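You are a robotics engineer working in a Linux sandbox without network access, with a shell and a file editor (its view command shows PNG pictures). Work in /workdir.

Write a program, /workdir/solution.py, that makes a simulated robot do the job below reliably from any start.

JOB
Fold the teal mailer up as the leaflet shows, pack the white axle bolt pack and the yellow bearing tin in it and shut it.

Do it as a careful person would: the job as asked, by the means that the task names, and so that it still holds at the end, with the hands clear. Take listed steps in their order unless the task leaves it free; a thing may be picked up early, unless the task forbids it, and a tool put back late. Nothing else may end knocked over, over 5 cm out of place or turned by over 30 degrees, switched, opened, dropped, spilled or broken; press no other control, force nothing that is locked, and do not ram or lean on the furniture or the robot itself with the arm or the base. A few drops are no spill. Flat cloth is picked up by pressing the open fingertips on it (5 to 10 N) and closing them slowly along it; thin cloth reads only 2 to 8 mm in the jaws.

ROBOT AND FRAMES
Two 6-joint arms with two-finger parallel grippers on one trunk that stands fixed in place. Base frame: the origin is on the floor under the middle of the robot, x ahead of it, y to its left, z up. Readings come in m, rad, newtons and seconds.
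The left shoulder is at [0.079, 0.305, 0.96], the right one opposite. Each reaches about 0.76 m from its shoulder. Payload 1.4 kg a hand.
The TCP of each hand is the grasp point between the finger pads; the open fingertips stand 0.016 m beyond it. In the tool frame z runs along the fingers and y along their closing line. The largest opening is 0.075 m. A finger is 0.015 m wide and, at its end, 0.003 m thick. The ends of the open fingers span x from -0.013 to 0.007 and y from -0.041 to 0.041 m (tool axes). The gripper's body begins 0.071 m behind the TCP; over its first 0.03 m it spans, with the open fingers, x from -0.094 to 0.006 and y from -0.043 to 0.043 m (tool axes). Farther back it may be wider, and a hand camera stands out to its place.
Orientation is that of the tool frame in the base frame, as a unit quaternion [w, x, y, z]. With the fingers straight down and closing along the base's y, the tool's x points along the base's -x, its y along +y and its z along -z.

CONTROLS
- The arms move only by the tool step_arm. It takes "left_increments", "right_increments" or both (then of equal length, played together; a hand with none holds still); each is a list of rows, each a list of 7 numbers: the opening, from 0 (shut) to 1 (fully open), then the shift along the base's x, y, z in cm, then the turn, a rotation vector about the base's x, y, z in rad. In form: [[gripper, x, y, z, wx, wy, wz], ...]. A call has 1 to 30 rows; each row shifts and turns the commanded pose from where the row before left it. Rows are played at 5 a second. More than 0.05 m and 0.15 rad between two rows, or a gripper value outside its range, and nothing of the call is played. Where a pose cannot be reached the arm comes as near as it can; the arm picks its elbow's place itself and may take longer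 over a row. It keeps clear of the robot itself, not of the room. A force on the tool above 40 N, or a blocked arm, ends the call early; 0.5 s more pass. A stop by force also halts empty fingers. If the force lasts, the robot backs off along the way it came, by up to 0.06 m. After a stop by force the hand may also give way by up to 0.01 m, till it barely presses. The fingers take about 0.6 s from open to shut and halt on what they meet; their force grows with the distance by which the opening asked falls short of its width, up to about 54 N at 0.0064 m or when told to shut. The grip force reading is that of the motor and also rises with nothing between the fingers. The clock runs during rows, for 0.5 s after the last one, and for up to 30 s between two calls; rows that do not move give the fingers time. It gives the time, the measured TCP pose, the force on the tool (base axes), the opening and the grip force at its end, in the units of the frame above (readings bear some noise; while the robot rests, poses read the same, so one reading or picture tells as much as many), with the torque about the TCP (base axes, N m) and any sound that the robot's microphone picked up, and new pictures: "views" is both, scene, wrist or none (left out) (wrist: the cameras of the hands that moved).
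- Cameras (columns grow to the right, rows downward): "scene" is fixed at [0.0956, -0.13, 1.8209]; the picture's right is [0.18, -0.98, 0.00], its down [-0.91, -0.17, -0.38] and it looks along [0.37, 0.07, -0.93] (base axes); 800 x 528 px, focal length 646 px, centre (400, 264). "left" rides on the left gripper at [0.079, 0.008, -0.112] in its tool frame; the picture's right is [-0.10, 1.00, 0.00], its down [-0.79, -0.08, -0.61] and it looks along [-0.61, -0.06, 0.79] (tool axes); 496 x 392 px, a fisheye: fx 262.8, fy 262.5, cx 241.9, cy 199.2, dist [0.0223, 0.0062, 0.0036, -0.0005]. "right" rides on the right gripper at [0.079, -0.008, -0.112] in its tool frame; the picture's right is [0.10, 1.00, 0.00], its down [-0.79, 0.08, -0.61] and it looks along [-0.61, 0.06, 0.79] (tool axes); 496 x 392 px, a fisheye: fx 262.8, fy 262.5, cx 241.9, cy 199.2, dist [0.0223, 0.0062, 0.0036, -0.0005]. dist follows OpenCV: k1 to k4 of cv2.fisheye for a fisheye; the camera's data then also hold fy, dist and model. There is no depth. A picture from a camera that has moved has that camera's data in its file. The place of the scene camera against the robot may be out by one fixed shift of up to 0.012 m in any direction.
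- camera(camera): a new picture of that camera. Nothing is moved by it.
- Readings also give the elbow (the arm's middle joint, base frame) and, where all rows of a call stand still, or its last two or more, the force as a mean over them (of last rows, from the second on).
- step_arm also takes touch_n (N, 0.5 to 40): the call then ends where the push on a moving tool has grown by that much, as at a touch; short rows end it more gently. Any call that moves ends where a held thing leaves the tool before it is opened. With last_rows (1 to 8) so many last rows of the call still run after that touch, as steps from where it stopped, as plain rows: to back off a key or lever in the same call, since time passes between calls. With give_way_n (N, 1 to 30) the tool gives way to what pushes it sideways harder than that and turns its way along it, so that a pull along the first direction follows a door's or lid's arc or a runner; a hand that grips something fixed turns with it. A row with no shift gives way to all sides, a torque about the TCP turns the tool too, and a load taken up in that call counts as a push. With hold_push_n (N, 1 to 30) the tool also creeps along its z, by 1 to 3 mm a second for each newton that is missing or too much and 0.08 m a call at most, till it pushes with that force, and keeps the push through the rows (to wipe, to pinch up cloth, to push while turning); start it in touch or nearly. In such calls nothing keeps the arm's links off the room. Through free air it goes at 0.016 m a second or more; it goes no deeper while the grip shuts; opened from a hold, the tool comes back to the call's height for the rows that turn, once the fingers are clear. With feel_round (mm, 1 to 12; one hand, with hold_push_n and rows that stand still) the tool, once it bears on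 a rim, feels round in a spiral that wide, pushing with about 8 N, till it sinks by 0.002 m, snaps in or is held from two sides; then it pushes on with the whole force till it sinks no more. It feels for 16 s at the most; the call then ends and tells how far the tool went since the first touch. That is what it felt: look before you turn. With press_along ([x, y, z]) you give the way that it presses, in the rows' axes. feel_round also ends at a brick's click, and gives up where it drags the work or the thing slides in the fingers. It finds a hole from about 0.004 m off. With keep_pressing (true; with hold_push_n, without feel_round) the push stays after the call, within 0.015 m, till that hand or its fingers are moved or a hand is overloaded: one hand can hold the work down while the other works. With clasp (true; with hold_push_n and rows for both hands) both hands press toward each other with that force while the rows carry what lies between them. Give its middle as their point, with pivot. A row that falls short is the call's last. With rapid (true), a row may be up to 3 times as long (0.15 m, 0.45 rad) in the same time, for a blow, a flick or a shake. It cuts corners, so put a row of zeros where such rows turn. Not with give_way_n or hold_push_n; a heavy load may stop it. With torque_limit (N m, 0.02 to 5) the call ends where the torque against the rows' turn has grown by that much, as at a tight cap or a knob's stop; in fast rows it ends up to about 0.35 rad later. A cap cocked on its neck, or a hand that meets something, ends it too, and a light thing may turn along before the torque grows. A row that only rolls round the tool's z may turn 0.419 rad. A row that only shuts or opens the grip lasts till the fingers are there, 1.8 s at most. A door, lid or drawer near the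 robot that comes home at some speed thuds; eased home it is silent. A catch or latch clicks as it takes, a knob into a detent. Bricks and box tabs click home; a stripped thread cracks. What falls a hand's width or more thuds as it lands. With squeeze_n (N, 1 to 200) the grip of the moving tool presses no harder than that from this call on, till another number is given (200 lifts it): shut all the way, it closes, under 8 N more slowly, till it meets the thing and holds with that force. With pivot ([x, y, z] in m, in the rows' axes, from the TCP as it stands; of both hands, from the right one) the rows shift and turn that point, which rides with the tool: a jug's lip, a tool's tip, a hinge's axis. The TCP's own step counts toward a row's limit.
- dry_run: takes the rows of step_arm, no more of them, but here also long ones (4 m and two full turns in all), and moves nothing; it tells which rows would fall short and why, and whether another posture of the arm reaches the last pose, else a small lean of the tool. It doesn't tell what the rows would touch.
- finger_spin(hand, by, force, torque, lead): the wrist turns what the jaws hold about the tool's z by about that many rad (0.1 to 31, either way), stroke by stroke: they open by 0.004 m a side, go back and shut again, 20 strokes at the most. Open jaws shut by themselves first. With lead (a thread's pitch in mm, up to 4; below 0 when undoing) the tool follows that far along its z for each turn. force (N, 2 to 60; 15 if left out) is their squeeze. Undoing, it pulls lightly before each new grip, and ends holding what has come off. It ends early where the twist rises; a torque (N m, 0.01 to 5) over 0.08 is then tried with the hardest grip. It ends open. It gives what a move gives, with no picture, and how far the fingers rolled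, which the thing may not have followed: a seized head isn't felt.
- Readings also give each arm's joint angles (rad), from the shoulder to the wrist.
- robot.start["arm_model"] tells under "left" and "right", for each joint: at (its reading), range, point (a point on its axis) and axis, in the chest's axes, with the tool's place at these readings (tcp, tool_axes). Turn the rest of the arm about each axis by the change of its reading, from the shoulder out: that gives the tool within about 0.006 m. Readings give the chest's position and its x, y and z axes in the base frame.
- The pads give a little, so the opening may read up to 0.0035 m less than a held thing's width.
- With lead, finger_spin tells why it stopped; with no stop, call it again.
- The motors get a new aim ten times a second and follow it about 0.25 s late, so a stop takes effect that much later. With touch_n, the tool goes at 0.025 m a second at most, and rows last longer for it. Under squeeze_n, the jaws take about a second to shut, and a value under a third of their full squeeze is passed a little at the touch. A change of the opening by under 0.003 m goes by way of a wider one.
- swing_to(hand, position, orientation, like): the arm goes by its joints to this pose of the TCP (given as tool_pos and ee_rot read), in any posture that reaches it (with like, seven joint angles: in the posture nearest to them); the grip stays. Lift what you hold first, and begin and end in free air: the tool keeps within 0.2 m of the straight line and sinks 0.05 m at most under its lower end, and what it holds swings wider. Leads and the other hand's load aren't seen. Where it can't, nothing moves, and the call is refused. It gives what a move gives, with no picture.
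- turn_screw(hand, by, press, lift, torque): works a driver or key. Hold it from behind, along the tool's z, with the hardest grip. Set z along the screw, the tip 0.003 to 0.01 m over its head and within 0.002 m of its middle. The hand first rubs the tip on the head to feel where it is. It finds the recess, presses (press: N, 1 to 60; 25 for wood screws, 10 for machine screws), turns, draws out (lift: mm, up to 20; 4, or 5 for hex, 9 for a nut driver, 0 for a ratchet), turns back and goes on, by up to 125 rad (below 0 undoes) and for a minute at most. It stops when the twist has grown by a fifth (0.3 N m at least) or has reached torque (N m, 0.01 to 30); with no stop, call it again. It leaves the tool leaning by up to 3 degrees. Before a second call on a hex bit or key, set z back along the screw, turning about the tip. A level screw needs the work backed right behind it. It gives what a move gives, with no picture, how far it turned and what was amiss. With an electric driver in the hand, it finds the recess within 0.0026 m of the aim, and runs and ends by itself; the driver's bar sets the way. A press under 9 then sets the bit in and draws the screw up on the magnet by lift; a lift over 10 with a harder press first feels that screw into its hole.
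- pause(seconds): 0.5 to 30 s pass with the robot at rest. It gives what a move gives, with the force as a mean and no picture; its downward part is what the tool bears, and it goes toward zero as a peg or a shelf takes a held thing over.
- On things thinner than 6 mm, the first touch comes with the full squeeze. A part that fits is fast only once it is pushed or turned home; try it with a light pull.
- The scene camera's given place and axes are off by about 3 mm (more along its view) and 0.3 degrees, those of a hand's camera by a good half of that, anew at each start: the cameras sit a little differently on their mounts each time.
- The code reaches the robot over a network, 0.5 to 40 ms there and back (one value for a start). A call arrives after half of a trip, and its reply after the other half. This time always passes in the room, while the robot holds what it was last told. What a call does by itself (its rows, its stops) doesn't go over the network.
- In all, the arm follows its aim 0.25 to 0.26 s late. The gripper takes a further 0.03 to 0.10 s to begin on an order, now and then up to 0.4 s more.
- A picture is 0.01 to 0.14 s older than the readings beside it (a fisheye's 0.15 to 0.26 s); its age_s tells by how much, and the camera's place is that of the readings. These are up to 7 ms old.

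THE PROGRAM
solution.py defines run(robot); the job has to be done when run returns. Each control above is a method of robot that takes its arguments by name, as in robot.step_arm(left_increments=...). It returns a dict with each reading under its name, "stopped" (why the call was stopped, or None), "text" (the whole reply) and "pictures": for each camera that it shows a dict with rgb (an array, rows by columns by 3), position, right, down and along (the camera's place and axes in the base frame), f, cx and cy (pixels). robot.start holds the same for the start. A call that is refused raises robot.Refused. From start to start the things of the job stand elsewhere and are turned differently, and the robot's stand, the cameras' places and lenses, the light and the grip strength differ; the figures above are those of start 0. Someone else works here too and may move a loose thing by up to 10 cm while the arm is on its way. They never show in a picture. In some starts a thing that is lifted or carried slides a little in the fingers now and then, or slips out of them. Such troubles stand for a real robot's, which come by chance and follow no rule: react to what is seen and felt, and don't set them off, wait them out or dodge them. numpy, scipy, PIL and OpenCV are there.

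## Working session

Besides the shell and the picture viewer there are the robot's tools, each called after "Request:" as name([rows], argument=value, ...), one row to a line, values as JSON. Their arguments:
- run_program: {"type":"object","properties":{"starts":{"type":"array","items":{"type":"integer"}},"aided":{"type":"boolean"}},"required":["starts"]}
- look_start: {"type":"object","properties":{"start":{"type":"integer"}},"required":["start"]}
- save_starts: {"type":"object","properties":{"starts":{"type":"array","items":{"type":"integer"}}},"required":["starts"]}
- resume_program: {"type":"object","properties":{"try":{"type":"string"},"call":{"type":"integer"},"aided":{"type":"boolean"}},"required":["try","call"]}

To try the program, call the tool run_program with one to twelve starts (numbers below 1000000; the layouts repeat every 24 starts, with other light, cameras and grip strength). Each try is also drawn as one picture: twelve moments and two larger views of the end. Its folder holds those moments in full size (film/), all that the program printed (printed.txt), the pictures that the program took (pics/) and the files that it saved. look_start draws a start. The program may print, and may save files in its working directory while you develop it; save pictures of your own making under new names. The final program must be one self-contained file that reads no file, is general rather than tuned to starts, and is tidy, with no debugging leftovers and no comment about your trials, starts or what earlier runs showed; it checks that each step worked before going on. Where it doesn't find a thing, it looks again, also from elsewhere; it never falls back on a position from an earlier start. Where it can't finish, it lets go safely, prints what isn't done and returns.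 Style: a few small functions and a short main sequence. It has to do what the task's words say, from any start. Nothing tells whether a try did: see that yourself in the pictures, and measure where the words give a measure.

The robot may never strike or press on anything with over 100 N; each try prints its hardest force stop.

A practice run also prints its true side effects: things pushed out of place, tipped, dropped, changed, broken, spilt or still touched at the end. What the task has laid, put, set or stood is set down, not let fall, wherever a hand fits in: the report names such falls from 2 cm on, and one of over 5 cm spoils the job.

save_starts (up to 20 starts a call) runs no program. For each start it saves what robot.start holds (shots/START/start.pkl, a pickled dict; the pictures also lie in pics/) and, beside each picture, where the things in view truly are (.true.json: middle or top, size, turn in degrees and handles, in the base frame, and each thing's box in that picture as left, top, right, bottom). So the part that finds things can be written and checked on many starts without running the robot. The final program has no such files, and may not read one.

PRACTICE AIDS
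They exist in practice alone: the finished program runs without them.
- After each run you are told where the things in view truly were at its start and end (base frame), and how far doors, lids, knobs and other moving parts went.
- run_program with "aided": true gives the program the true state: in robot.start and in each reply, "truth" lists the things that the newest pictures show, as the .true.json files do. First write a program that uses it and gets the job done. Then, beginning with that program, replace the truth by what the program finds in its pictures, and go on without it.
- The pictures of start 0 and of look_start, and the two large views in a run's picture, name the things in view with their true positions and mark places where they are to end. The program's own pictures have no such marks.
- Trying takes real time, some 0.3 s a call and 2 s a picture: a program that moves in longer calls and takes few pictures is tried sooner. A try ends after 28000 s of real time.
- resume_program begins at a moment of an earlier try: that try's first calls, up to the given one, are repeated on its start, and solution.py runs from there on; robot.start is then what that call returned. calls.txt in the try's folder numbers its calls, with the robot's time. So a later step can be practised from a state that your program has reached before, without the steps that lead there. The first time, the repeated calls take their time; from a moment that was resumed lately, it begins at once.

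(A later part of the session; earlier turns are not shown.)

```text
truly, parts that move: teal mailer left outer wall turns from 90 (shut) to 0 (open) degrees: 0 at the start, 0 to 90.5 on the way, 89.5 at the end; teal mailer left wall top turns from 90 (shut) to 0 (open) degrees: 0 at the start, -0.4 to 97.9 on the way, 92.1 at the end; teal mailer left front ear turns from 90 (shut) to 0 (open) degrees: -0 at the start, -21.4 to 160.8 on the way, 89.5 at the end; teal mailer left inner wall turns from 90 (shut) to 0 (open) degrees: 0 at the start, 0 to 110.5 on the way, 87.2 at the end; teal mailer left back ear turns from 90 (shut) to 0 (open) degrees: 0 at the start, -28 to 158.4 on the way, 89.5 at the end; teal mailer front wall turns from 90 (shut) to 0 (open) degrees: 0 at the start, 0 to 143.9 on the way, 84.8 at the end; teal mailer back wall turns from 90 (shut) to 0 (open) degrees: -0 at the start, -0 to 148.1 on the way, 91.3 at the end; teal mailer left lid wing turns from 90 (shut) to 0 (open) degrees: 0 at the start, 0 to 152.7 on the way, 90.7 at the end
The mailer is folded, packed and shut.

start 30: the program ran to its end; ended at 710 s after 332 calls; force stops 0; side effects: none; picture: runs/058_start30/film.png
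truly, at the start (base frame, m): teal mailer middle [0.405, -0.028, 0.741], turned -103.0 degrees; white axle bolt pack middle [0.352, -0.374, 0.751], turned -59.0 degrees; teal mailer inside top [0.409, -0.029, 0.743], turned -103.0 degrees; yellow bearing tin middle [0.458, 0.228, 0.75], turned -31.0 degrees; teal mailer right inner wall middle [0.361, -0.216, 0.741], turned to 0.0 degrees (shut 90.0, open 0.0); teal mailer right wall top middle [0.368, -0.185, 0.741], turned to 0.0 degrees (shut 90.0, open 0.0); teal mailer right outer wall middle [0.376, -0.153, 0.741], turned to 0.0 degrees (shut 90.0, open 0.0); teal mailer front wall middle [0.317, -0.007, 0.741], turned to 0.0 degrees (shut 90.0, open 0.0); teal mailer left front ear middle [0.346, 0.111, 0.741], turned to -0.0 degrees (shut 90.0, open 0.0); teal mailer right front ear middle [0.29, -0.127, 0.741], turned to -0.0 degrees (shut 90.0, open 0.0); teal mailer right back ear middle [0.465, -0.168, 0.741], turned to 0.0 degrees (shut 90.0, open 0.0); teal mailer left outer wall middle [0.435, 0.096, 0.741], turned to 0.0 degrees (shut 90.0, open 0.0); teal mailer left wall top middle [0.442, 0.128, 0.741], turned to 0.0 degrees (shut 90.0, open 0.0); teal mailer right lid wing middle [0.557, -0.176, 0.741], turned to 0.0 degrees (shut 90.0, open 0.0); teal mailer left inner wall middle [0.45, 0.16, 0.741], turned to 0.0 degrees (shut 90.0, open 0.0); teal mailer back wall middle [0.494, -0.049, 0.741], turned to -0.0 degrees (shut 90.0, open 0.0)
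truly, at the end (base frame, m): teal mailer middle [0.384, 0.039, 0.741], turned -117.0 degrees; white axle bolt pack middle [0.372, 0.005, 0.754], turned -27.0 degrees; yellow bearing tin middle [0.409, 0.067, 0.753], turned -59.0 degrees; teal mailer right wall top middle [0.341, -0.045, 0.801], turned to 80.5 degrees (shut 90.0, open 0.0); teal mailer left wall top middle [0.428, 0.124, 0.801], turned to 85.0 degrees (shut 90.0, open 0.0); teal mailer right front ear middle [0.308, -0.028, 0.772], turned to 89.6 degrees (shut 90.0, open 0.0); teal mailer right outer wall middle [0.339, -0.048, 0.771], turned to 89.6 degrees (shut 90.0, open 0.0); teal mailer right lid wing middle [0.344, -0.038, 0.776], turned to 89.0 degrees (shut 90.0, open 0.0); teal mailer right inner wall middle [0.343, -0.042, 0.773], turned to 98.7 degrees (shut 90.0, open 0.0); teal mailer left front ear middle [0.395, 0.141, 0.772], turned to 89.9 degrees (shut 90.0, open 0.0); teal mailer left outer wall middle [0.429, 0.127, 0.771], turned to 89.6 degrees (shut 90.0, open 0.0); teal mailer left lid wing middle [0.424, 0.117, 0.776], turned to 89.5 degrees (shut 90.0, open 0.0); teal mailer left inner wall middle [0.426, 0.121, 0.772], turned to 94.3 degrees (shut 90.0, open 0.0); teal mailer lid middle [0.385, 0.039, 0.798], turned to 90.9 degrees (shut 90.0, open 0.0); teal mailer tuck flap middle [0.332, 0.066, 0.77], turned to 88.5 degrees (shut 90.0, open 0.0); teal mailer front wall middle [0.327, 0.069, 0.771], turned to 84.0 degrees (shut 90.0, open 0.0)
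truly, parts that move: teal mailer right inner wall turns from 90 (shut) to 0 (open) degrees: 0 at the start, 0 to 111 on the way, 98.7 at the end; teal mailer right wall top turns from 90 (shut) to 0 (open) degrees: 0 at the start, -0.3 to 95 on the way, 80.5 at the end; teal mailer right outer wall turns from 90 (shut) to 0 (open) degrees: 0 at the start, 0 to 90.6 on the way, 89.6 at the end; teal mailer front wall turns from 90 (shut) to 0 (open) degrees: 0 at the start, 0 to 142.9 on the way, 84 at the end; teal mailer left front ear turns from 90 (shut) to 0 (open) degrees: -0 at the start, -18.4 to 161.3 on the way, 89.9 at the end; teal mailer right front ear turns from 90 (shut) to 0 (open) degrees: -0 at the start, -18.4 to 164.7 on the way, 89.6 at the end; teal mailer right back ear turns from 90 (shut) to 0 (open) degrees: 0 at the start, -32.1 to 153.5 on the way, 89.5 at the end; teal mailer left outer wall turns from 90 (shut) to 0 (open) degrees: 0 at the start, -0.6 to 90.5 on the way, 89.6 at the end
The mailer is folded, packed and shut.

start 31: the program ran to its end; ended at 733 s after 353 calls; force stops 0; side effects: none; picture: runs/058_start31/film.png
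truly, at the start (base frame, m): teal mailer middle [0.455, 0.002, 0.741], turned -40.0 degrees; white axle bolt pack middle [0.518, -0.286, 0.751], turned -170.0 degrees; teal mailer inside top [0.457, 0.005, 0.743], turned -40.0 degrees; yellow bearing tin middle [0.342, 0.319, 0.75], turned 63.0 degrees; teal mailer left inner wall middle [0.307, 0.126, 0.741], turned to 0.0 degrees (shut 90.0, open 0.0); teal mailer left wall top middle [0.332, 0.106, 0.741], turned to 0.0 degrees (shut 90.0, open 0.0); teal mailer left back ear middle [0.419, 0.149, 0.741], turned to 0.0 degrees (shut 90.0, open 0.0); teal mailer left outer wall middle [0.357, 0.084, 0.741], turned to 0.0 degrees (shut 90.0, open 0.0); teal mailer left lid wing middle [0.489, 0.211, 0.741], turned to 0.0 degrees (shut 90.0, open 0.0); teal mailer left front ear middle [0.303, 0.012, 0.741], turned to -0.0 degrees (shut 90.0, open 0.0); teal mailer back wall middle [0.513, 0.072, 0.741], turned to -0.0 degrees (shut 90.0, open 0.0); teal mailer lid middle [0.571, 0.14, 0.741], turned to -0.0 degrees (shut 90.0, open 0.0); teal mailer front wall middle [0.396, -0.067, 0.741], turned to 0.0 degrees (shut 90.0, open 0.0); teal mailer tuck flap middle [0.626, 0.206, 0.741], turned to -0.0 degrees (shut 90.0, open 0.0); teal mailer right back ear middle [0.606, -0.008, 0.741], turned to 0.0 degrees (shut 90.0, open 0.0); teal mailer right lid wing middle [0.655, 0.071, 0.741], turned to 0.0 degrees (shut 90.0, open 0.0)
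truly, at the end (base frame, m): teal mailer middle [0.381, 0.028, 0.741], turned -117.0 degrees; white axle bolt pack middle [0.373, -0.008, 0.754], turned 153.0 degrees; yellow bearing tin middle [0.397, 0.055, 0.753], turned 21.0 degrees; teal mailer right wall top middle [0.338, -0.057, 0.801], turned to 88.0 degrees (shut 90.0, open 0.0); teal mailer left wall top middle [0.424, 0.113, 0.8], turned to 90.9 degrees (shut 90.0, open 0.0); teal mailer right front ear middle [0.305, -0.04, 0.772], turned to 89.5 degrees (shut 90.0, open 0.0); teal mailer right outer wall middle [0.336, -0.06, 0.771], turned to 89.5 degrees (shut 90.0, open 0.0); teal mailer right lid wing middle [0.342, -0.049, 0.776], turned to 91.7 degrees (shut 90.0, open 0.0); teal mailer right inner wall middle [0.34, -0.054, 0.772], turned to 91.3 degrees (shut 90.0, open 0.0); teal mailer left front ear middle [0.391, 0.129, 0.772], turned to 89.5 degrees (shut 90.0, open 0.0); teal mailer left outer wall middle [0.426, 0.116, 0.771], turned to 89.5 degrees (shut 90.0, open 0.0); teal mailer left lid wing middle [0.42, 0.105, 0.776], turned to 91.8 degrees (shut 90.0, open 0.0); teal mailer left inner wall middle [0.423, 0.109, 0.771], turned to 88.4 degrees (shut 90.0, open 0.0); teal mailer lid middle [0.381, 0.028, 0.798], turned to 90.9 degrees (shut 90.0, open 0.0); teal mailer tuck flap middle [0.329, 0.055, 0.77], turned to 88.5 degrees (shut 90.0, open 0.0); teal mailer front wall middle [0.324, 0.057, 0.771], turned to 84.6 degrees (shut 90.0, open 0.0)
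truly, parts that move: teal mailer left inner wall turns from 90 (shut) to 0 (open) degrees: 0 at the start, 0 to 111 on the way, 88.4 at the end; teal mailer left wall top turns from 90 (shut) to 0 (open) degrees: 0 at the start, -0.5 to 98 on the way, 90.9 at the end; teal mailer left back ear turns from 90 (shut) to 0 (open) degrees: 0 at the start, -31.2 to 162.5 on the way, 89.7 at the end; teal mailer left outer wall turns from 90 (shut) to 0 (open) degrees: 0 at the start, 0 to 90.5 on the way, 89.5 at the end; teal mailer left lid wing turns from 90 (shut) to 0 (open) degrees: 0 at the start, -0.6 to 154.3 on the way, 91.8 at the end; teal mailer left front ear turns from 90 (shut) to 0 (open) degrees: -0 at the start, -10.2 to 162.4 on the way, 89.5 at the end; teal mailer back wall turns from 90 (shut) to 0 (open) degrees: -0 at the start, -0 to 102.8 on the way, 91.3 at the end; teal mailer lid turns from 90 (shut) to 0 (open) degrees: -0 at the start, -3.8 to 90.9 on the way, 90.9 at the end
The mailer is folded, packed and shut.

start 32: the program ran to its end; ended at 805 s after 382 calls; force stops 0; side effects: none; picture: runs/058_start32/film.png
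truly, at the start (base frame, m): teal mailer middle [0.444, 0.015, 0.741], turned -178.0 degrees; white axle bolt pack middle [0.311, -0.257, 0.751], turned -109.0 degrees; teal mailer inside top [0.444, 0.011, 0.743], turned -178.0 degrees; yellow bearing tin middle [0.414, 0.347, 0.75], turned -84.0 degrees; teal mailer right back ear middle [0.324, -0.078, 0.741], turned to 0.0 degrees (shut 90.0, open 0.0); teal mailer right lid wing middle [0.34, -0.169, 0.741], turned to 0.0 degrees (shut 90.0, open 0.0); teal mailer right outer wall middle [0.316, 0.012, 0.741], turned to -0.0 degrees (shut 90.0, open 0.0); teal mailer right wall top middle [0.283, 0.011, 0.741], turned to 0.0 degrees (shut 90.0, open 0.0); teal mailer back wall middle [0.447, -0.076, 0.741], turned to -0.0 degrees (shut 90.0, open 0.0); teal mailer right inner wall middle [0.251, 0.01, 0.741], turned to 0.0 degrees (shut 90.0, open 0.0); teal mailer lid middle [0.449, -0.165, 0.741], turned to -0.0 degrees (shut 90.0, open 0.0); teal mailer right front ear middle [0.319, 0.102, 0.741], turned to -0.0 degrees (shut 90.0, open 0.0); teal mailer tuck flap middle [0.452, -0.251, 0.741], turned to -0.0 degrees (shut 90.0, open 0.0); teal mailer front wall middle [0.442, 0.106, 0.741], turned to 0.0 degrees (shut 90.0, open 0.0); teal mailer left lid wing middle [0.558, -0.163, 0.741], turned to 0.0 degrees (shut 90.0, open 0.0); teal mailer left back ear middle [0.569, -0.071, 0.741], turned to 0.0 degrees (shut 90.0, open 0.0)
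truly, at the end (base frame, m): teal mailer middle [0.385, 0.039, 0.741], turned -117.0 degrees; white axle bolt pack middle [0.378, 0.003, 0.754], turned 155.0 degrees; yellow bearing tin middle [0.407, 0.068, 0.753], turned -130.0 degrees; teal mailer right wall top middle [0.342, -0.046, 0.801], turned to 83.1 degrees (shut 90.0, open 0.0); teal mailer left wall top middle [0.428, 0.124, 0.801], turned to 85.1 degrees (shut 90.0, open 0.0); teal mailer right front ear middle [0.309, -0.029, 0.772], turned to 89.7 degrees (shut 90.0, open 0.0); teal mailer right outer wall middle [0.341, -0.049, 0.771], turned to 89.6 degrees (shut 90.0, open 0.0); teal mailer right lid wing middle [0.346, -0.039, 0.776], turned to 89.4 degrees (shut 90.0, open 0.0); teal mailer right inner wall middle [0.344, -0.043, 0.772], turned to 96.1 degrees (shut 90.0, open 0.0); teal mailer left front ear middle [0.395, 0.14, 0.772], turned to 89.9 degrees (shut 90.0, open 0.0); teal mailer left outer wall middle [0.429, 0.127, 0.771], turned to 89.6 degrees (shut 90.0, open 0.0); teal mailer left lid wing middle [0.424, 0.117, 0.776], turned to 90.1 degrees (shut 90.0, open 0.0); teal mailer left inner wall middle [0.426, 0.121, 0.772], turned to 94.2 degrees (shut 90.0, open 0.0); teal mailer lid middle [0.385, 0.039, 0.798], turned to 90.9 degrees (shut 90.0, open 0.0); teal mailer tuck flap middle [0.332, 0.066, 0.77], turned to 88.5 degrees (shut 90.0, open 0.0); teal mailer front wall middle [0.327, 0.068, 0.771], turned to 84.0 degrees (shut 90.0, open 0.0)
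truly, parts that move: teal mailer right back ear turns from 90 (shut) to 0 (open) degrees: 0 at the start, -29.7 to 154.7 on the way, 89.5 at the end; teal mailer right lid wing turns from 90 (shut) to 0 (open) degrees: 0 at the start, -0.4 to 150.5 on the way, 89.4 at the end; teal mailer right outer wall turns from 90 (shut) to 0 (open) degrees: -0 at the start, -0 to 90.6 on the way, 89.6 at the end; teal mailer right wall top turns from 90 (shut) to 0 (open) degrees: 0 at the start, -0.2 to 88 on the way, 83.1 at the end; teal mailer back wall turns from 90 (shut) to 0 (open) degrees: -0 at the start, -0.1 to 148.5 on the way, 91.3 at the end; teal mailer right inner wall turns from 90 (shut) to 0 (open) degrees: 0 at the start, 0 to 112 on the way, 96.1 at the end; teal mailer lid turns from 90 (shut) to 0 (open) degrees: -0 at the start, -0.4 to 90.9 on the way, 90.9 at the end; teal mailer right front ear turns from 90 (shut) to 0 (open) degrees: -0 at the start, -17.7 to 164.6 on the way, 89.7 at the end
The mailer is folded, packed and shut.

start 33: the program ran to its end; ended at 714 s after 337 calls; force stops 0; side effects: none; picture: runs/058_start33/film.png
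truly, at the start (base frame, m): teal mailer middle [0.438, -0.069, 0.741], turned -112.0 degrees; white axle bolt pack middle [0.449, -0.402, 0.751], turned -73.0 degrees; teal mailer inside top [0.442, -0.071, 0.743], turned -112.0 degrees; yellow bearing tin middle [0.535, 0.235, 0.75], turned 67.0 degrees; teal mailer right wall top middle [0.377, -0.218, 0.741], turned to 0.0 degrees (shut 90.0, open 0.0); teal mailer right inner wall middle [0.365, -0.248, 0.741], turned to 0.0 degrees (shut 90.0, open 0.0); teal mailer right outer wall middle [0.389, -0.188, 0.741], turned to 0.0 degrees (shut 90.0, open 0.0); teal mailer right front ear middle [0.308, -0.148, 0.741], turned to -0.0 degrees (shut 90.0, open 0.0); teal mailer right back ear middle [0.474, -0.216, 0.741], turned to 0.0 degrees (shut 90.0, open 0.0); teal mailer front wall middle [0.354, -0.035, 0.741], turned to 0.0 degrees (shut 90.0, open 0.0); teal mailer left front ear middle [0.401, 0.078, 0.741], turned to -0.0 degrees (shut 90.0, open 0.0); teal mailer back wall middle [0.522, -0.104, 0.741], turned to -0.0 degrees (shut 90.0, open 0.0); teal mailer right lid wing middle [0.565, -0.239, 0.741], turned to 0.0 degrees (shut 90.0, open 0.0); teal mailer left outer wall middle [0.486, 0.049, 0.741], turned to 0.0 degrees (shut 90.0, open 0.0); teal mailer lid middle [0.605, -0.138, 0.741], turned to -0.0 degrees (shut 90.0, open 0.0); teal mailer left wall top middle [0.499, 0.08, 0.741], turned to 0.0 degrees (shut 90.0, open 0.0)
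truly, at the end (base frame, m): teal mailer middle [0.388, 0.038, 0.741], turned -116.0 degrees; white axle bolt pack middle [0.375, 0.0, 0.754], turned -26.0 degrees; yellow bearing tin middle [0.41, 0.069, 0.753], turned 38.0 degrees; teal mailer right wall top middle [0.346, -0.047, 0.8], turned to 91.4 degrees (shut 90.0, open 0.0); teal mailer left wall top middle [0.43, 0.123, 0.8], turned to 91.8 degrees (shut 90.0, open 0.0); teal mailer right front ear middle [0.313, -0.031, 0.772], turned to 89.5 degrees (shut 90.0, open 0.0); teal mailer right outer wall middle [0.344, -0.05, 0.771], turned to 89.5 degrees (shut 90.0, open 0.0); teal mailer left front ear middle [0.397, 0.14, 0.772], turned to 89.5 degrees (shut 90.0, open 0.0); teal mailer right lid wing middle [0.349, -0.04, 0.776], turned to 89.1 degrees (shut 90.0, open 0.0); teal mailer right inner wall middle [0.348, -0.044, 0.771], turned to 88.0 degrees (shut 90.0, open 0.0); teal mailer left outer wall middle [0.432, 0.126, 0.771], turned to 89.5 degrees (shut 90.0, open 0.0); teal mailer left lid wing middle [0.426, 0.115, 0.776], turned to 91.6 degrees (shut 90.0, open 0.0); teal mailer left inner wall middle [0.429, 0.12, 0.771], turned to 87.5 degrees (shut 90.0, open 0.0); teal mailer lid middle [0.388, 0.038, 0.798], turned to 90.9 degrees (shut 90.0, open 0.0); teal mailer tuck flap middle [0.335, 0.064, 0.77], turned to 88.5 degrees (shut 90.0, open 0.0); teal mailer front wall middle [0.33, 0.066, 0.771], turned to 84.8 degrees (shut 90.0, open 0.0)
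truly, parts that move: teal mailer right wall top turns from 90 (shut) to 0 (open) degrees: 0 at the start, -0.2 to 97.9 on the way, 91.4 at the end; teal mailer right inner wall turns from 90 (shut) to 0 (open) degrees: 0 at the start, 0 to 111 on the way, 88 at the end; teal mailer right outer wall turns from 90 (shut) to 0 (open) degrees: 0 at the start, 0 to 90.6 on the way, 89.5 at the end; teal mailer right front ear turns from 90 (shut) to 0 (open) degrees: -0 at the start, -24.3 to 161.3 on the way, 89.5 at the end; teal mailer right back ear turns from 90 (shut) to 0 (open) degrees: 0 at the start, -31.4 to 155.1 on the way, 89.5 at the end; teal mailer front wall turns from 90 (shut) to 0 (open) degrees: 0 at the start, 0 to 145 on the way, 84.8 at the end; teal mailer left front ear turns from 90 (shut) to 0 (open) degrees: -0 at the start, -24.3 to 158.5 on the way, 89.5 at the end; teal mailer back wall turns from 90 (shut) to 0 (open) degrees: -0 at the start, -0 to 148.9 on the way, 91.3 at the end
The mailer is folded, packed and shut.

start 34: the program ran to its end; ended at 738 s after 352 calls; force stops 1, the hardest at 40 N; side effects: none; picture: runs/058_start34/film.png
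truly, at the start (base frame, m): teal mailer middle [0.496, -0.168, 0.741], turned -22.0 degrees; white axle bolt pack middle [0.459, -0.336, 0.751], turned -126.0 degrees; teal mailer inside top [0.498, -0.165, 0.743], turned -22.0 degrees; yellow bearing tin middle [0.35, 0.033, 0.75], turned 110.0 degrees; teal mailer left inner wall middle [0.317, -0.096, 0.741], turned to 0.0 degrees (shut 90.0, open 0.0); teal mailer front wall middle [0.463, -0.253, 0.741], turned to 0.0 degrees (shut 90.0, open 0.0); teal mailer left wall top middle [0.347, -0.108, 0.741], turned to 0.0 degrees (shut 90.0, open 0.0); teal mailer left front ear middle [0.349, -0.206, 0.741], turned to -0.0 degrees (shut 90.0, open 0.0); teal mailer left back ear middle [0.417, -0.04, 0.741], turned to 0.0 degrees (shut 90.0, open 0.0); teal mailer left outer wall middle [0.378, -0.121, 0.741], turned to 0.0 degrees (shut 90.0, open 0.0); teal mailer left lid wing middle [0.463, 0.041, 0.741], turned to 0.0 degrees (shut 90.0, open 0.0); teal mailer right front ear middle [0.576, -0.297, 0.741], turned to -0.0 degrees (shut 90.0, open 0.0); teal mailer back wall middle [0.53, -0.084, 0.741], turned to -0.0 degrees (shut 90.0, open 0.0); teal mailer right outer wall middle [0.615, -0.216, 0.741], turned to 0.0 degrees (shut 90.0, open 0.0); teal mailer lid middle [0.564, -0.001, 0.741], turned to -0.0 degrees (shut 90.0, open 0.0); paste pot middle [0.626, -0.535, 0.761], turned -100.0 degrees
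truly, at the end (base frame, m): teal mailer middle [0.385, 0.038, 0.741], turned -115.0 degrees; white axle bolt pack middle [0.374, 0.007, 0.754], turned 154.0 degrees; yellow bearing tin middle [0.403, 0.074, 0.753], turned 117.0 degrees; teal mailer right wall top middle [0.344, -0.049, 0.801], turned to 84.8 degrees (shut 90.0, open 0.0); teal mailer left wall top middle [0.425, 0.124, 0.8], turned to 92.1 degrees (shut 90.0, open 0.0); teal mailer right front ear middle [0.311, -0.033, 0.772], turned to 89.5 degrees (shut 90.0, open 0.0); teal mailer right outer wall middle [0.343, -0.052, 0.771], turned to 89.5 degrees (shut 90.0, open 0.0); teal mailer right lid wing middle [0.347, -0.041, 0.776], turned to 89.0 degrees (shut 90.0, open 0.0); teal mailer right inner wall middle [0.346, -0.045, 0.772], turned to 94.5 degrees (shut 90.0, open 0.0); teal mailer left front ear middle [0.391, 0.139, 0.772], turned to 89.5 degrees (shut 90.0, open 0.0); teal mailer left outer wall middle [0.426, 0.127, 0.771], turned to 89.5 degrees (shut 90.0, open 0.0); teal mailer left lid wing middle [0.421, 0.117, 0.776], turned to 89.0 degrees (shut 90.0, open 0.0); teal mailer left inner wall middle [0.423, 0.12, 0.771], turned to 87.2 degrees (shut 90.0, open 0.0); teal mailer lid middle [0.385, 0.038, 0.798], turned to 90.9 degrees (shut 90.0, open 0.0); teal mailer tuck flap middle [0.331, 0.063, 0.77], turned to 88.5 degrees (shut 90.0, open 0.0); teal mailer front wall middle [0.326, 0.065, 0.771], turned to 84.8 degrees (shut 90.0, open 0.0)
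truly, parts that move: teal mailer left inner wall turns from 90 (shut) to 0 (open) degrees: 0 at the start, 0 to 110.1 on the way, 87.2 at the end; teal mailer front wall turns from 90 (shut) to 0 (open) degrees: 0 at the start, 0 to 142 on the way, 84.8 at the end; teal mailer left wall top turns from 90 (shut) to 0 (open) degrees: 0 at the start, -0.5 to 98.2 on the way, 92.1 at the end; teal mailer left front ear turns from 90 (shut) to 0 (open) degrees: -0 at the start, -15.7 to 157.2 on the way, 89.5 at the end; teal mailer left back ear turns from 90 (shut) to 0 (open) degrees: 0 at the start, -29.3 to 153.1 on the way, 89.6 at the end; teal mailer left outer wall turns from 90 (shut) to 0 (open) degrees: 0 at the start, -0.1 to 90.5 on the way, 89.5 at the end; teal mailer left lid wing turns from 90 (shut) to 0 (open) degrees: 0 at the start, -0.7 to 149.8 on the way, 89 at the end; teal mailer right front ear turns from 90 (shut) to 0 (open) degrees: -0 at the start, -15.7 to 166 on the way, 89.5 at the end
The mailer is folded, packed and shut.

start 35: the program ran to its end; ended at 738 s after 355 calls; force stops 0; side effects: none; picture: runs/058_start35/film.png
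truly, at the start (base frame, m): teal mailer middle [0.416, 0.013, 0.741], turned -59.0 degrees; white axle bolt pack middle [0.354, -0.237, 0.751], turned -150.0 degrees; teal mailer inside top [0.42, 0.015, 0.743], turned -59.0 degrees; yellow bearing tin middle [0.409, 0.446, 0.75], turned 170.0 degrees; teal mailer front wall middle [0.339, -0.034, 0.741], turned to 0.0 degrees (shut 90.0, open 0.0); teal mailer left front ear middle [0.276, 0.071, 0.741], turned to -0.0 degrees (shut 90.0, open 0.0); teal mailer right front ear middle [0.403, -0.138, 0.741], turned to -0.0 degrees (shut 90.0, open 0.0); teal mailer left outer wall middle [0.35, 0.122, 0.741], turned to 0.0 degrees (shut 90.0, open 0.0); teal mailer right outer wall middle [0.483, -0.097, 0.741], turned to 0.0 degrees (shut 90.0, open 0.0); teal mailer left wall top middle [0.333, 0.15, 0.741], turned to 0.0 degrees (shut 90.0, open 0.0); teal mailer right wall top middle [0.5, -0.125, 0.741], turned to 0.0 degrees (shut 90.0, open 0.0); teal mailer left inner wall middle [0.316, 0.178, 0.741], turned to 0.0 degrees (shut 90.0, open 0.0); teal mailer back wall middle [0.494, 0.06, 0.741], turned to -0.0 degrees (shut 90.0, open 0.0); teal mailer right inner wall middle [0.517, -0.152, 0.741], turned to 0.0 degrees (shut 90.0, open 0.0); teal mailer left back ear middle [0.43, 0.164, 0.741], turned to 0.0 degrees (shut 90.0, open 0.0); teal mailer right back ear middle [0.557, -0.045, 0.741], turned to 0.0 degrees (shut 90.0, open 0.0)
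truly, at the end (base frame, m): teal mailer middle [0.388, 0.037, 0.741], turned -117.0 degrees; white axle bolt pack middle [0.365, 0.017, 0.754], turned 155.0 degrees; yellow bearing tin middle [0.404, 0.069, 0.753], turned 109.0 degrees; teal mailer right wall top middle [0.345, -0.048, 0.8], turned to 91.3 degrees (shut 90.0, open 0.0); teal mailer left wall top middle [0.431, 0.122, 0.801], turned to 86.1 degrees (shut 90.0, open 0.0); teal mailer right front ear middle [0.312, -0.031, 0.772], turned to 89.5 degrees (shut 90.0, open 0.0); teal mailer right outer wall middle [0.343, -0.051, 0.771], turned to 89.5 degrees (shut 90.0, open 0.0); teal mailer right lid wing middle [0.349, -0.039, 0.776], turned to 94.2 degrees (shut 90.0, open 0.0); teal mailer right inner wall middle [0.347, -0.044, 0.771], turned to 88.0 degrees (shut 90.0, open 0.0); teal mailer left front ear middle [0.398, 0.139, 0.772], turned to 89.5 degrees (shut 90.0, open 0.0); teal mailer left outer wall middle [0.433, 0.125, 0.771], turned to 89.5 degrees (shut 90.0, open 0.0); teal mailer left inner wall middle [0.429, 0.119, 0.772], turned to 93.2 degrees (shut 90.0, open 0.0); teal mailer left lid wing middle [0.427, 0.114, 0.776], turned to 92.3 degrees (shut 90.0, open 0.0); teal mailer lid middle [0.388, 0.037, 0.798], turned to 91.0 degrees (shut 90.0, open 0.0); teal mailer tuck flap middle [0.335, 0.064, 0.77], turned to 88.5 degrees (shut 90.0, open 0.0); teal mailer front wall middle [0.331, 0.066, 0.771], turned to 84.7 degrees (shut 90.0, open 0.0)
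truly, parts that move: teal mailer front wall turns from 90 (shut) to 0 (open) degrees: 0 at the start, 0 to 142.9 on the way, 84.7 at the end; teal mailer left front ear turns from 90 (shut) to 0 (open) degrees: -0 at the start, -18.5 to 161.6 on the way, 89.5 at the end; teal mailer right front ear turns from 90 (shut) to 0 (open) degrees: -0 at the start, -18.5 to 159.7 on the way, 89.5 at the end; teal mailer left outer wall turns from 90 (shut) to 0 (open) degrees: 0 at the start, 0 to 90.5 on the way, 89.5 at the end; teal mailer right outer wall turns from 90 (shut) to 0 (open) degrees: 0 at the start, 0 to 90.6 on the way, 89.5 at the end; teal mailer left wall top turns from 90 (shut) to 0 (open) degrees: 0 at the start, -0.4 to 96 on the way, 86.1 at the end; teal mailer right wall top turns from 90 (shut) to 0 (open) degrees: 0 at the start, -0.2 to 94.6 on the way, 91.3 at the end; teal mailer left inner wall turns from 90 (shut) to 0 (open) degrees: 0 at the start, 0 to 110.9 on the way, 93.2 at the end
The mailer is folded, packed and shut.
```

View /workdir/runs/058_start27/film.png

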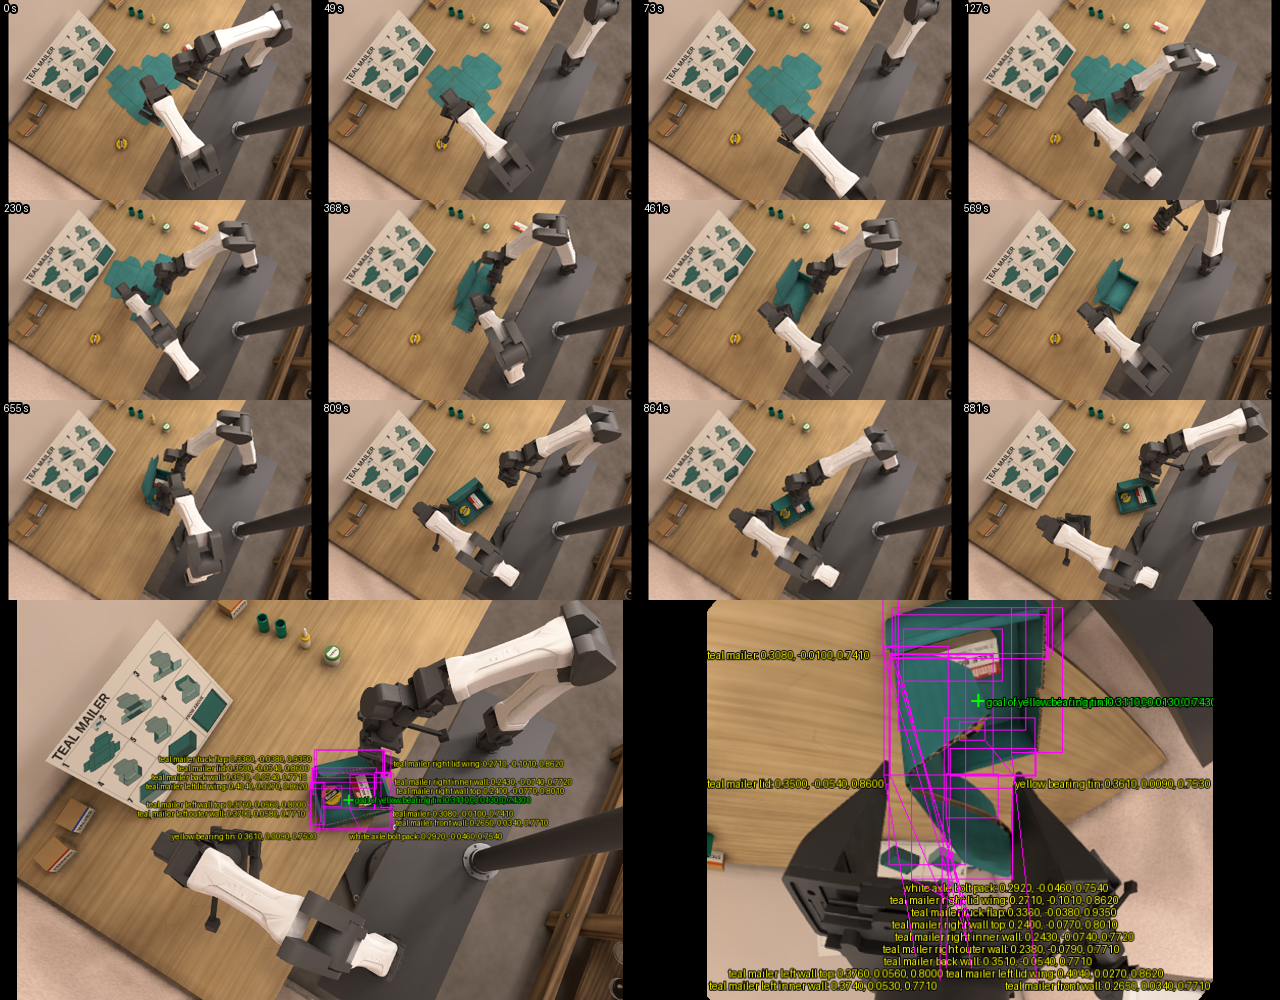

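```bash
cd /workdir; cp solution.py dev/solution_058.py; ls runs/058_start27 runs/058_start27/pics | head -150; tail -n 150 runs/058_start27/calls.txt | cut -c1-150
```

```text
runs/058_start27:
calls.txt
film
film.png
pics
printed.txt
solution.py

runs/058_start27/pics:
000_left.json
000_left.png
000_right.json
000_right.png
000_scene.json
000_scene.png
003_scene.json
003_scene.png
007_left.json
007_left.png
008_right.json
008_right.png
011_left.json
011_left.png
012_right.json
012_right.png
016_left.json
016_left.png
017_right.json
017_right.png
018_scene.json
018_scene.png
019_scene.json
019_scene.png
022_scene.json
022_scene.png
023_scene.json
023_scene.png
026_right.json
026_right.png
038_scene.json
038_scene.png
041_scene.json
041_scene.png
042_scene.json
042_scene.png
045_scene.json
045_scene.png
046_scene.json
046_scene.png
049_left.json
049_left.png
061_scene.json
061_scene.png
062_scene.json
062_scene.png
074_scene.json
074_scene.png
075_scene.json
075_scene.png
076_scene.json
076_scene.png
087_scene.json
087_scene.png
091_left.json
091_left.png
092_right.json
092_right.png
096_left.json
096_left.png
097_right.json
097_right.png
100_left.json
100_left.png
101_right.json
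101_right.png
102_scene.json
102_scene.png
105_right.json
105_right.png
114_right.json
114_right.png
127_right.json
127_right.png
128_scene.json
128_scene.png
129_right.json
129_right.png
130_right.json
130_right.png
142_right.json
142_right.png
143_scene.json
143_scene.png
144_right.json
144_right.png
145_right.json
145_right.png
157_right.json
157_right.png
158_scene.json
158_scene.png
159_right.json
159_right.png
160_right.json
160_right.png
173_right.json
173_right.png
179_left.json
179_left.png
185_left.json
185_left.png
200_left.json
200_left.png
212_scene.json
212_scene.png
213_right.json
213_right.png
216_left.json
216_left.png
222_left.json
222_left.png
223_right.json
223_right.png
230_right.json
230_right.png
237_right.json
237_right.png
257_right.json
257_right.png
260_right.json
260_right.png
267_right.json
267_right.png
268_left.json
268_left.png
274_left.json
274_left.png
281_left.json
281_left.png
301_left.json
301_left.png
302_scene.json
302_scene.png
305_scene.json
305_scene.png
308_right.json
308_right.png
313_scene.json
313_scene.png
316_scene.json
274 569.3 s pause
275 569.4 s camera
276 572.5 s step_arm
277 573.6 s pause
278 573.6 s camera
279 577.0 s step_arm
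280 578.3 s step_arm
281 580.5 s step_arm
282 581.7 s pause
283 581.7 s camera
284 584.5 s step_arm
285 585.6 s pause
286 585.6 s camera
287 588.7 s step_arm
288 589.8 s pause
289 589.9 s camera
290 591.9 s step_arm
291 593.4 s step_arm
292 594.4 s step_arm
293 595.5 s pause
294 595.5 s camera
295 598.4 s step_arm
296 599.6 s pause
297 599.6 s camera
298 603.0 s step_arm
299 604.4 s step_arm
300 606.5 s step_arm
301 607.7 s pause
302 607.7 s camera
303 609.6 s step_arm
304 612.6 s step_arm
305 613.7 s pause
306 613.8 s camera
307 615.4 s step_arm
308 616.4 s step_arm
309 617.5 s step_arm
310 619.3 s step_arm
311 620.4 s pause
312 620.4 s camera
313 620.7 s camera
314 623.8 s step_arm
315 625.2 s step_arm
316 629.8 s step_arm
317 634.8 s step_arm
318 638.2 s step_arm
319 648.8 s pause
320 651.8 s step_arm
321 655.1 s step_arm
322 656.3 s pause
323 656.3 s camera
324 660.9 s step_arm
325 662.1 s pause
326 664.5 s step_arm
327 665.6 s step_arm
328 670.2 s step_arm
329 675.2 s step_arm
330 678.6 s step_arm
331 689.1 s pause
332 692.1 s step_arm
333 695.5 s step_arm
334 696.6 s pause
335 696.6 s camera
336 699.8 s step_arm
337 700.9 s pause
338 702.7 s step_arm
339 704.0 s step_arm
340 705.4 s step_arm
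341 706.5 s pause
342 708.3 s step_arm
343 709.4 s pause
344 709.4 s camera
345 710.9 s step_arm
346 711.9 s step_arm
347 713.4 s step_arm
348 715.2 s step_arm
349 716.3 s pause
350 716.3 s camera
351 716.6 s camera
352 718.7 s step_arm
353 719.7 s step_arm
354 724.1 s step_arm
355 729.2 s step_arm
356 732.4 s step_arm
357 742.9 s pause
358 745.9 s step_arm
359 749.3 s step_arm
360 750.4 s pause
361 750.5 s camera
362 753.5 s step_arm
363 754.6 s pause
364 757.0 s step_arm
365 758.1 s step_arm
366 762.5 s step_arm
367 773.0 s pause
368 778.0 s step_arm
369 780.6 s step_arm
370 781.7 s pause
371 781.7 s camera
372 785.1 s step_arm
373 786.2 s pause
374 787.6 s step_arm
375 788.6 s step_arm
376 789.7 s pause
377 789.8 s camera
378 791.7 s step_arm
379 793.3 s step_arm
380 794.6 s step_arm
381 795.8 s pause
382 795.8 s camera
383 798.8 s step_arm
384 803.8 s step_arm
385 806.2 s step_arm
386 808.1 s step_arm
387 809.3 s pause
388 809.3 s camera
389 811.4 s step_arm
390 812.6 s pause
391 812.6 s camera
392 813.1 s camera
393 814.1 s camera
394 815.7 s step_arm
395 816.6 s step_arm
396 817.5 s step_arm
397 818.5 s step_arm
398 819.6 s pause
399 819.7 s camera
400 821.9 s step_arm
401 823.2 s step_arm
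402 824.6 s step_arm
403 825.7 s pause
404 825.7 s camera
405 828.6 s step_arm
406 833.6 s step_arm
407 834.6 s step_arm
408 836.4 s step_arm
409 837.5 s pause
410 837.5 s camera
411 843.9 s step_arm
412 846.4 s step_arm
413 848.0 s step_arm
414 863.5 s pause
415 866.3 s step_arm
416 868.1 s step_arm
417 869.2 s pause
418 869.2 s camera
419 872.0 s camera
420 873.0 s camera
421 876.0 s camera
422 878.8 s step_arm
423 880.6 s step_arm
```

```bash
cd /workdir; cat src/70_shut.py; cat src/90_main.py; ls runs/058_start27/pics | grep png | tail -n 22
```

```text
# ---------------------------------------------------------------- shutting

UPRIGHT = {"back": 90}


def turning(panel, grip, angle, lid=0):
    """The waypoint at which a grip on a panel of the upright lid has folded that panel by angle."""
    folded = panel_poses({**UPRIGHT, "lid": lid, panel: angle})[panel]
    return grip.moved(folded @ inverse(panel_poses(UPRIGHT)[panel]))


def withdrawn(stop, distance, opening):
    return Stop(stop.pose @ shift(0, 0, -distance), opening)


def curling(angle, gap=0, u=124):
    """The waypoint at which one fingertip has folded the wing by angle, the other one backing the lid."""
    T = panel_poses({**UPRIGHT, "right wing": angle})["right wing"]
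    tip = apply(T, (u, 192, -CARD / 2 - gap))
    opening = 63 - tip[1] + np.interp(angle, (105, 140), (16, 0))
    newtons = np.interp(angle, (55, 90, 120, 160), (0, 3, 4, 2))
    return at(tip, attitude(0, 58, 0), opening, 1, newtons * T[:3, 2] * (1, .5, 0))


def fold_wing(cell, hand):
    """Turns a wing halfway in a pinch, then squeezes it toward the lid, from where it springs back to square."""
    grip = at((112, 61.5, 132), attitude(0, 55, 0))
    arc = [turning("right wing", grip, a) for a in range(0, 106, 15)]
    cell.go({hand: sided(hand, withdrawn(grip, 55, 50), withdrawn(grip, 0, 50))})
    cell.grip(hand, 0)
    names = [hand + " wing", "lid", "back", "tuck"]  # dev
    cell.go({hand: sided(hand, *arc, arc[-1], arc[-1], arc[-1])}, step=20)
    cell.say("turned", HANDS, names, 0, hand)  # dev
    release, entry = arc[6:3:-1] + [withdrawn(arc[4], d, 30) for d in (0, 0, 50)], curling(50, 12)
    cell.go({hand: sided(hand, *release, withdrawn(entry, 45, entry.opening), entry)}, step=25)
    cell.go({hand: sided(hand, *map(curling, (60, 80, 100, 120, 140, 155, 155)))}, step=8)
    cell.arms.wait(10)
    cell.say("curled", [hand], names, SIDE[hand], hand)  # dev
    back = [curling(a, gap, 119).eased() for a, gap in ((140, 0), (125, 0), (110, 0), (95, 0), (80, 8))]
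    cell.go({hand: sided(hand, *back, withdrawn(back[-1], 70, back[-1].opening))}, step=15)
    cell.folds[hand + " wing"] = 88


def crease_tuck(cell):
    """Bends the tuck flap only so far that it keeps the spring which will hold the lid shut."""
    grip = at((56, 61.5, 203), attitude(0, 26, 0))
    arc = [turning("tuck", grip, a, 2 - a / 18) for a in range(0, 91, 15)]
    around = withdrawn(grip, 0, 56)
    cell.go({"right": [around.moved(shift(90, 0, 0)), around]})
    cell.grip("right", 0)
    cell.go({"right": arc}, step=18)
    cell.arms.wait(10)
    cell.say("turned", HANDS, ["tuck", "lid", "back"], 0, "right")  # dev
    loose = turning("tuck", grip, 54, 5)
    cell.go({"right": [loose] + [withdrawn(loose, d, 30) for d in (0, 0, 45)] + [BESIDE.raised(80)]}, step=20)
    cell.folds["tuck"] = 54
    cell.say("free", HANDS, ["tuck", "lid", "back"], 0, "right")  # dev


def fork(lid, tuck, finger, back=0, down=0, opening=None, lean=48, tilt=None):
    """The waypoint astride the crease between lid and tuck flap: fingertip 1 lies on the flap, or -1 on the lid."""
    poses = panel_poses({**UPRIGHT, "lid": lid, "tuck": tuck})
    tips = {-1: apply(poses["lid"], (35, 204, -CARD)), 1: apply(poses["tuck"], (35, 276.5, -CARD))}
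    opening = opening or np.linalg.norm(tips[1] - tips[-1])
    A = turn(U, max(-52, lid + tuck / 2 - 90) if tilt is None else tilt) @ attitude(0, lean, 0)
    stop = at(tips[finger], A, opening, finger, (0, back, -down))
    return stop._replace(pose=stop.pose @ shift(-6, 0, 0), point=(6, *stop.point[1:]))


def pinch_corner(cell):
    """Presses the tuck flap down past square, then pinches it against the lid; tells whether it is held so."""
    entry = fork(-2, 44, 1, opening=JAW)
    stages = ((3, 52, -.3, 0), (10, 60, -.4, .8), (16, 70, -.1, 1.8), (17, 80, .4, 2.7), (15, 92, 1.3, 3.7),
              (11, 104, 1.5, 4.2))
    press = [fork(lid, tuck, 1, back, down, JAW) for lid, tuck, back, down in stages]
    watching = at((70, -60, 130), attitude(-80, 50, -80), JAW).mirrored()
    cell.go({"left": [watching], "right": [entry.moved(shift(110, 0, 10)), entry]})
    cell.go({"right": press}, step=6)
    cell.say("pressed", ["right"], ["tuck", "lid"], 1, "right")  # dev
    if cell.tip("right")[2] > press[-1].tip[2] - 12:
        lead = shift(cell.insist({"right": press[-1]}, (0, 1, 1), 5)["right"])
        pinch = [fork(11, 104, 1, 1.3, 3.7, opening).moved(lead) for opening in (69, 62, 55)]
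        cell.go({"right": pinch + [fork(11, 108, 1, .8, 3), fork(12, 115, 1, 0, 1.5)]}, step=8)
        cell.folds.update(lid=11, tuck=112)
        cell.say(f"pinched {lead[:3, 3].round()}", ["right"], ["tuck", "lid"], 1)  # dev
        if cell.look("left", {"lid": 4}, ["tuck"]) and cell.folds["tuck"] > 80:
            return True
    here = Stop(inverse(cell.box) @ cell.tool("right"), JAW)
    cell.go({"right": [here, here, withdrawn(here, 90, JAW)]}, step=15)
    cell.folds.update(lid=3, tuck=62)
    return False


def tuck_in(cell):
    """Lowers the pinched lid till the flap is inside the front wall, lets the flap go and presses the lid home."""
    names = ["tuck", "lid", "back", "front", "left wing", "right wing"]  # dev
    stages = ((22, 2, 46), (36, 2.4, 42), (50, 2.6, 38), (62, 2.8, 34), (73, 3.5, 30))
    lowering = [fork(lid, 115, 1, 0, down, lean=lean) for lid, down, lean in stages]
    cell.go({"left": [BESIDE.mirrored()], "right": lowering}, step=16)
    cell.say("in", ["right"], names, 1, "right")  # dev
    cell.go({"right": [fork(75, 100, -1, 0, 5, 51, 28, 20), fork(79, 100, -1, 0, 5.5, 58, 25, 0)]}, step=12)
    cell.say("upright", ["right"], names, -1, "right")  # dev
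    home = fork(90, 90, -1, 0, 7, 58, 25, -8)
    cell.go({"right": [home, home]}, step=6)
    cell.arms.wait(15)
    cell.go({"right": [home.eased(), home.raised(70)]}, step=10)
    cell.folds.update(lid=90, tuck=90)
    cell.say("shut", ["right"], names, 0, "right")  # dev


def face_right_hand(cell, grip):
    """Turns the gripped mailer so that the right hand can get at the lid's corner."""
    slide_to(cell, "left", grip, 40, -116)
    step_back(cell, "left", grip)


def step_back(cell, holder, grip):
    let_go(cell, holder, grip, 40)
    cell.go({holder: sided(holder, at((170, -70, 90), attitude(0, 35, -20), 36))})
    stand_by(cell, [holder] if holder == "left" else HANDS)


def flap_angle(cell, hand, name, height):
    """Measures a flap of the upright lid from the front, where it shows against the room."""
    cell.fly({hand: sided(hand, BESIDE, at((90, -20, height), attitude(-90, 35, -90), JAW))})
    angle = cell.angle(hand, name, {"lid": 3})
    stand_by(cell, [hand])
    return angle


def fold_wings(cell):
    for hand in HANDS:
        holder = other(hand)
        grip = take_front(cell, holder, 42, 88)
        slide_to(cell, holder, grip, 20 * SIDE[hand], -90 - 15 * SIDE[hand], 10)
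        cell.track("scene", {"back": 2, "lid": 2})
        until(lambda: flap_angle(cell, hand, hand + " wing", 130) > 70, lambda: fold_wing(cell, hand),
              f"the {hand} wing does not stay folded")
        if hand == "left":
            step_back(cell, holder, grip)
    until(lambda: flap_angle(cell, "right", "tuck", 200) > 38, lambda: crease_tuck(cell), "the tuck flap does not bend")
    face_right_hand(cell, grip)


def shut(cell):
    for _ in range(3):
        cell.track("right", {"back": 3, "lid": 4, "tuck": 5})
        if pinch_corner(cell):
            break
        stand_by(cell)
        cell.moved(10, 4)
        cell.track("scene", {"lid": 5, "tuck": 5})
        face_right_hand(cell, take_front(cell, "left", 42, 88))
    else:
        raise Trouble("the tuck flap could not be pinched")
    tuck_in(cell)
    stand_by(cell)
    cell.moved(8, 3)
    cell.say("end", [], None, 0, "scene")  # dev
    if cell.angle("right", "lid", {"front": 3}) < 78:
        raise Trouble("the lid does not stay shut")


# ---------------------------------------------------------------- the job

STEPS = (
    ("find the mailer", survey),
    ("set the pack aside", park, PACK),
    ("set the tin aside", park, TIN),
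    ("lay the blank straight", lay_straight),
    ("fold the front wall", fold_front),
    ("fold the back wall", fold_back),
    ("fold the right ears and wall", build_side, "right"),
    ("fold the left ears and wall", build_side, "left"),
    ("pack the axle bolt pack", stow, PACK),
    ("pack the bearing tin", stow, TIN),
    ("fold the wings and the tuck flap", fold_wings),
    ("shut the lid", shut),
)


def give_up(cell):
    """Sets down what is carried, lets go of the card and lifts the hands clear."""
    if cell.load:
        set_down(cell, *cell.load, TOP)
    for hand in HANDS:
        free = Stop(cell.tool(hand), min(JAW, cell.arms.width(hand) + 25))
        cell.go({hand: [free, free, free, withdrawn(free, 70, free.opening)]}, frame=np.eye(4), squeeze_n=200)


def run(robot):
    cell = Cell(Arms(robot))
    for done, (_, step, *details) in enumerate(STEPS):
        try:
            step(cell, *details)
        except (Trouble, robot.Refused) as trouble:
            print(f"Stopped: {trouble}. Not done:", "; ".join(name for name, *_ in STEPS[done:]))
            return give_up(cell)
    print("The mailer is folded, packed and shut.")
350_right.png
351_scene.png
362_left.png
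375_left.png
384_left.png
390_left.png
391_scene.png
401_right.png
412_right.png
418_left.png
424_right.png
430_scene.png
433_left.png
434_scene.png
435_left.png
441_left.png
446_right.png
452_left.png
461_right.png
462_scene.png
463_right.png
464_scene.png
```

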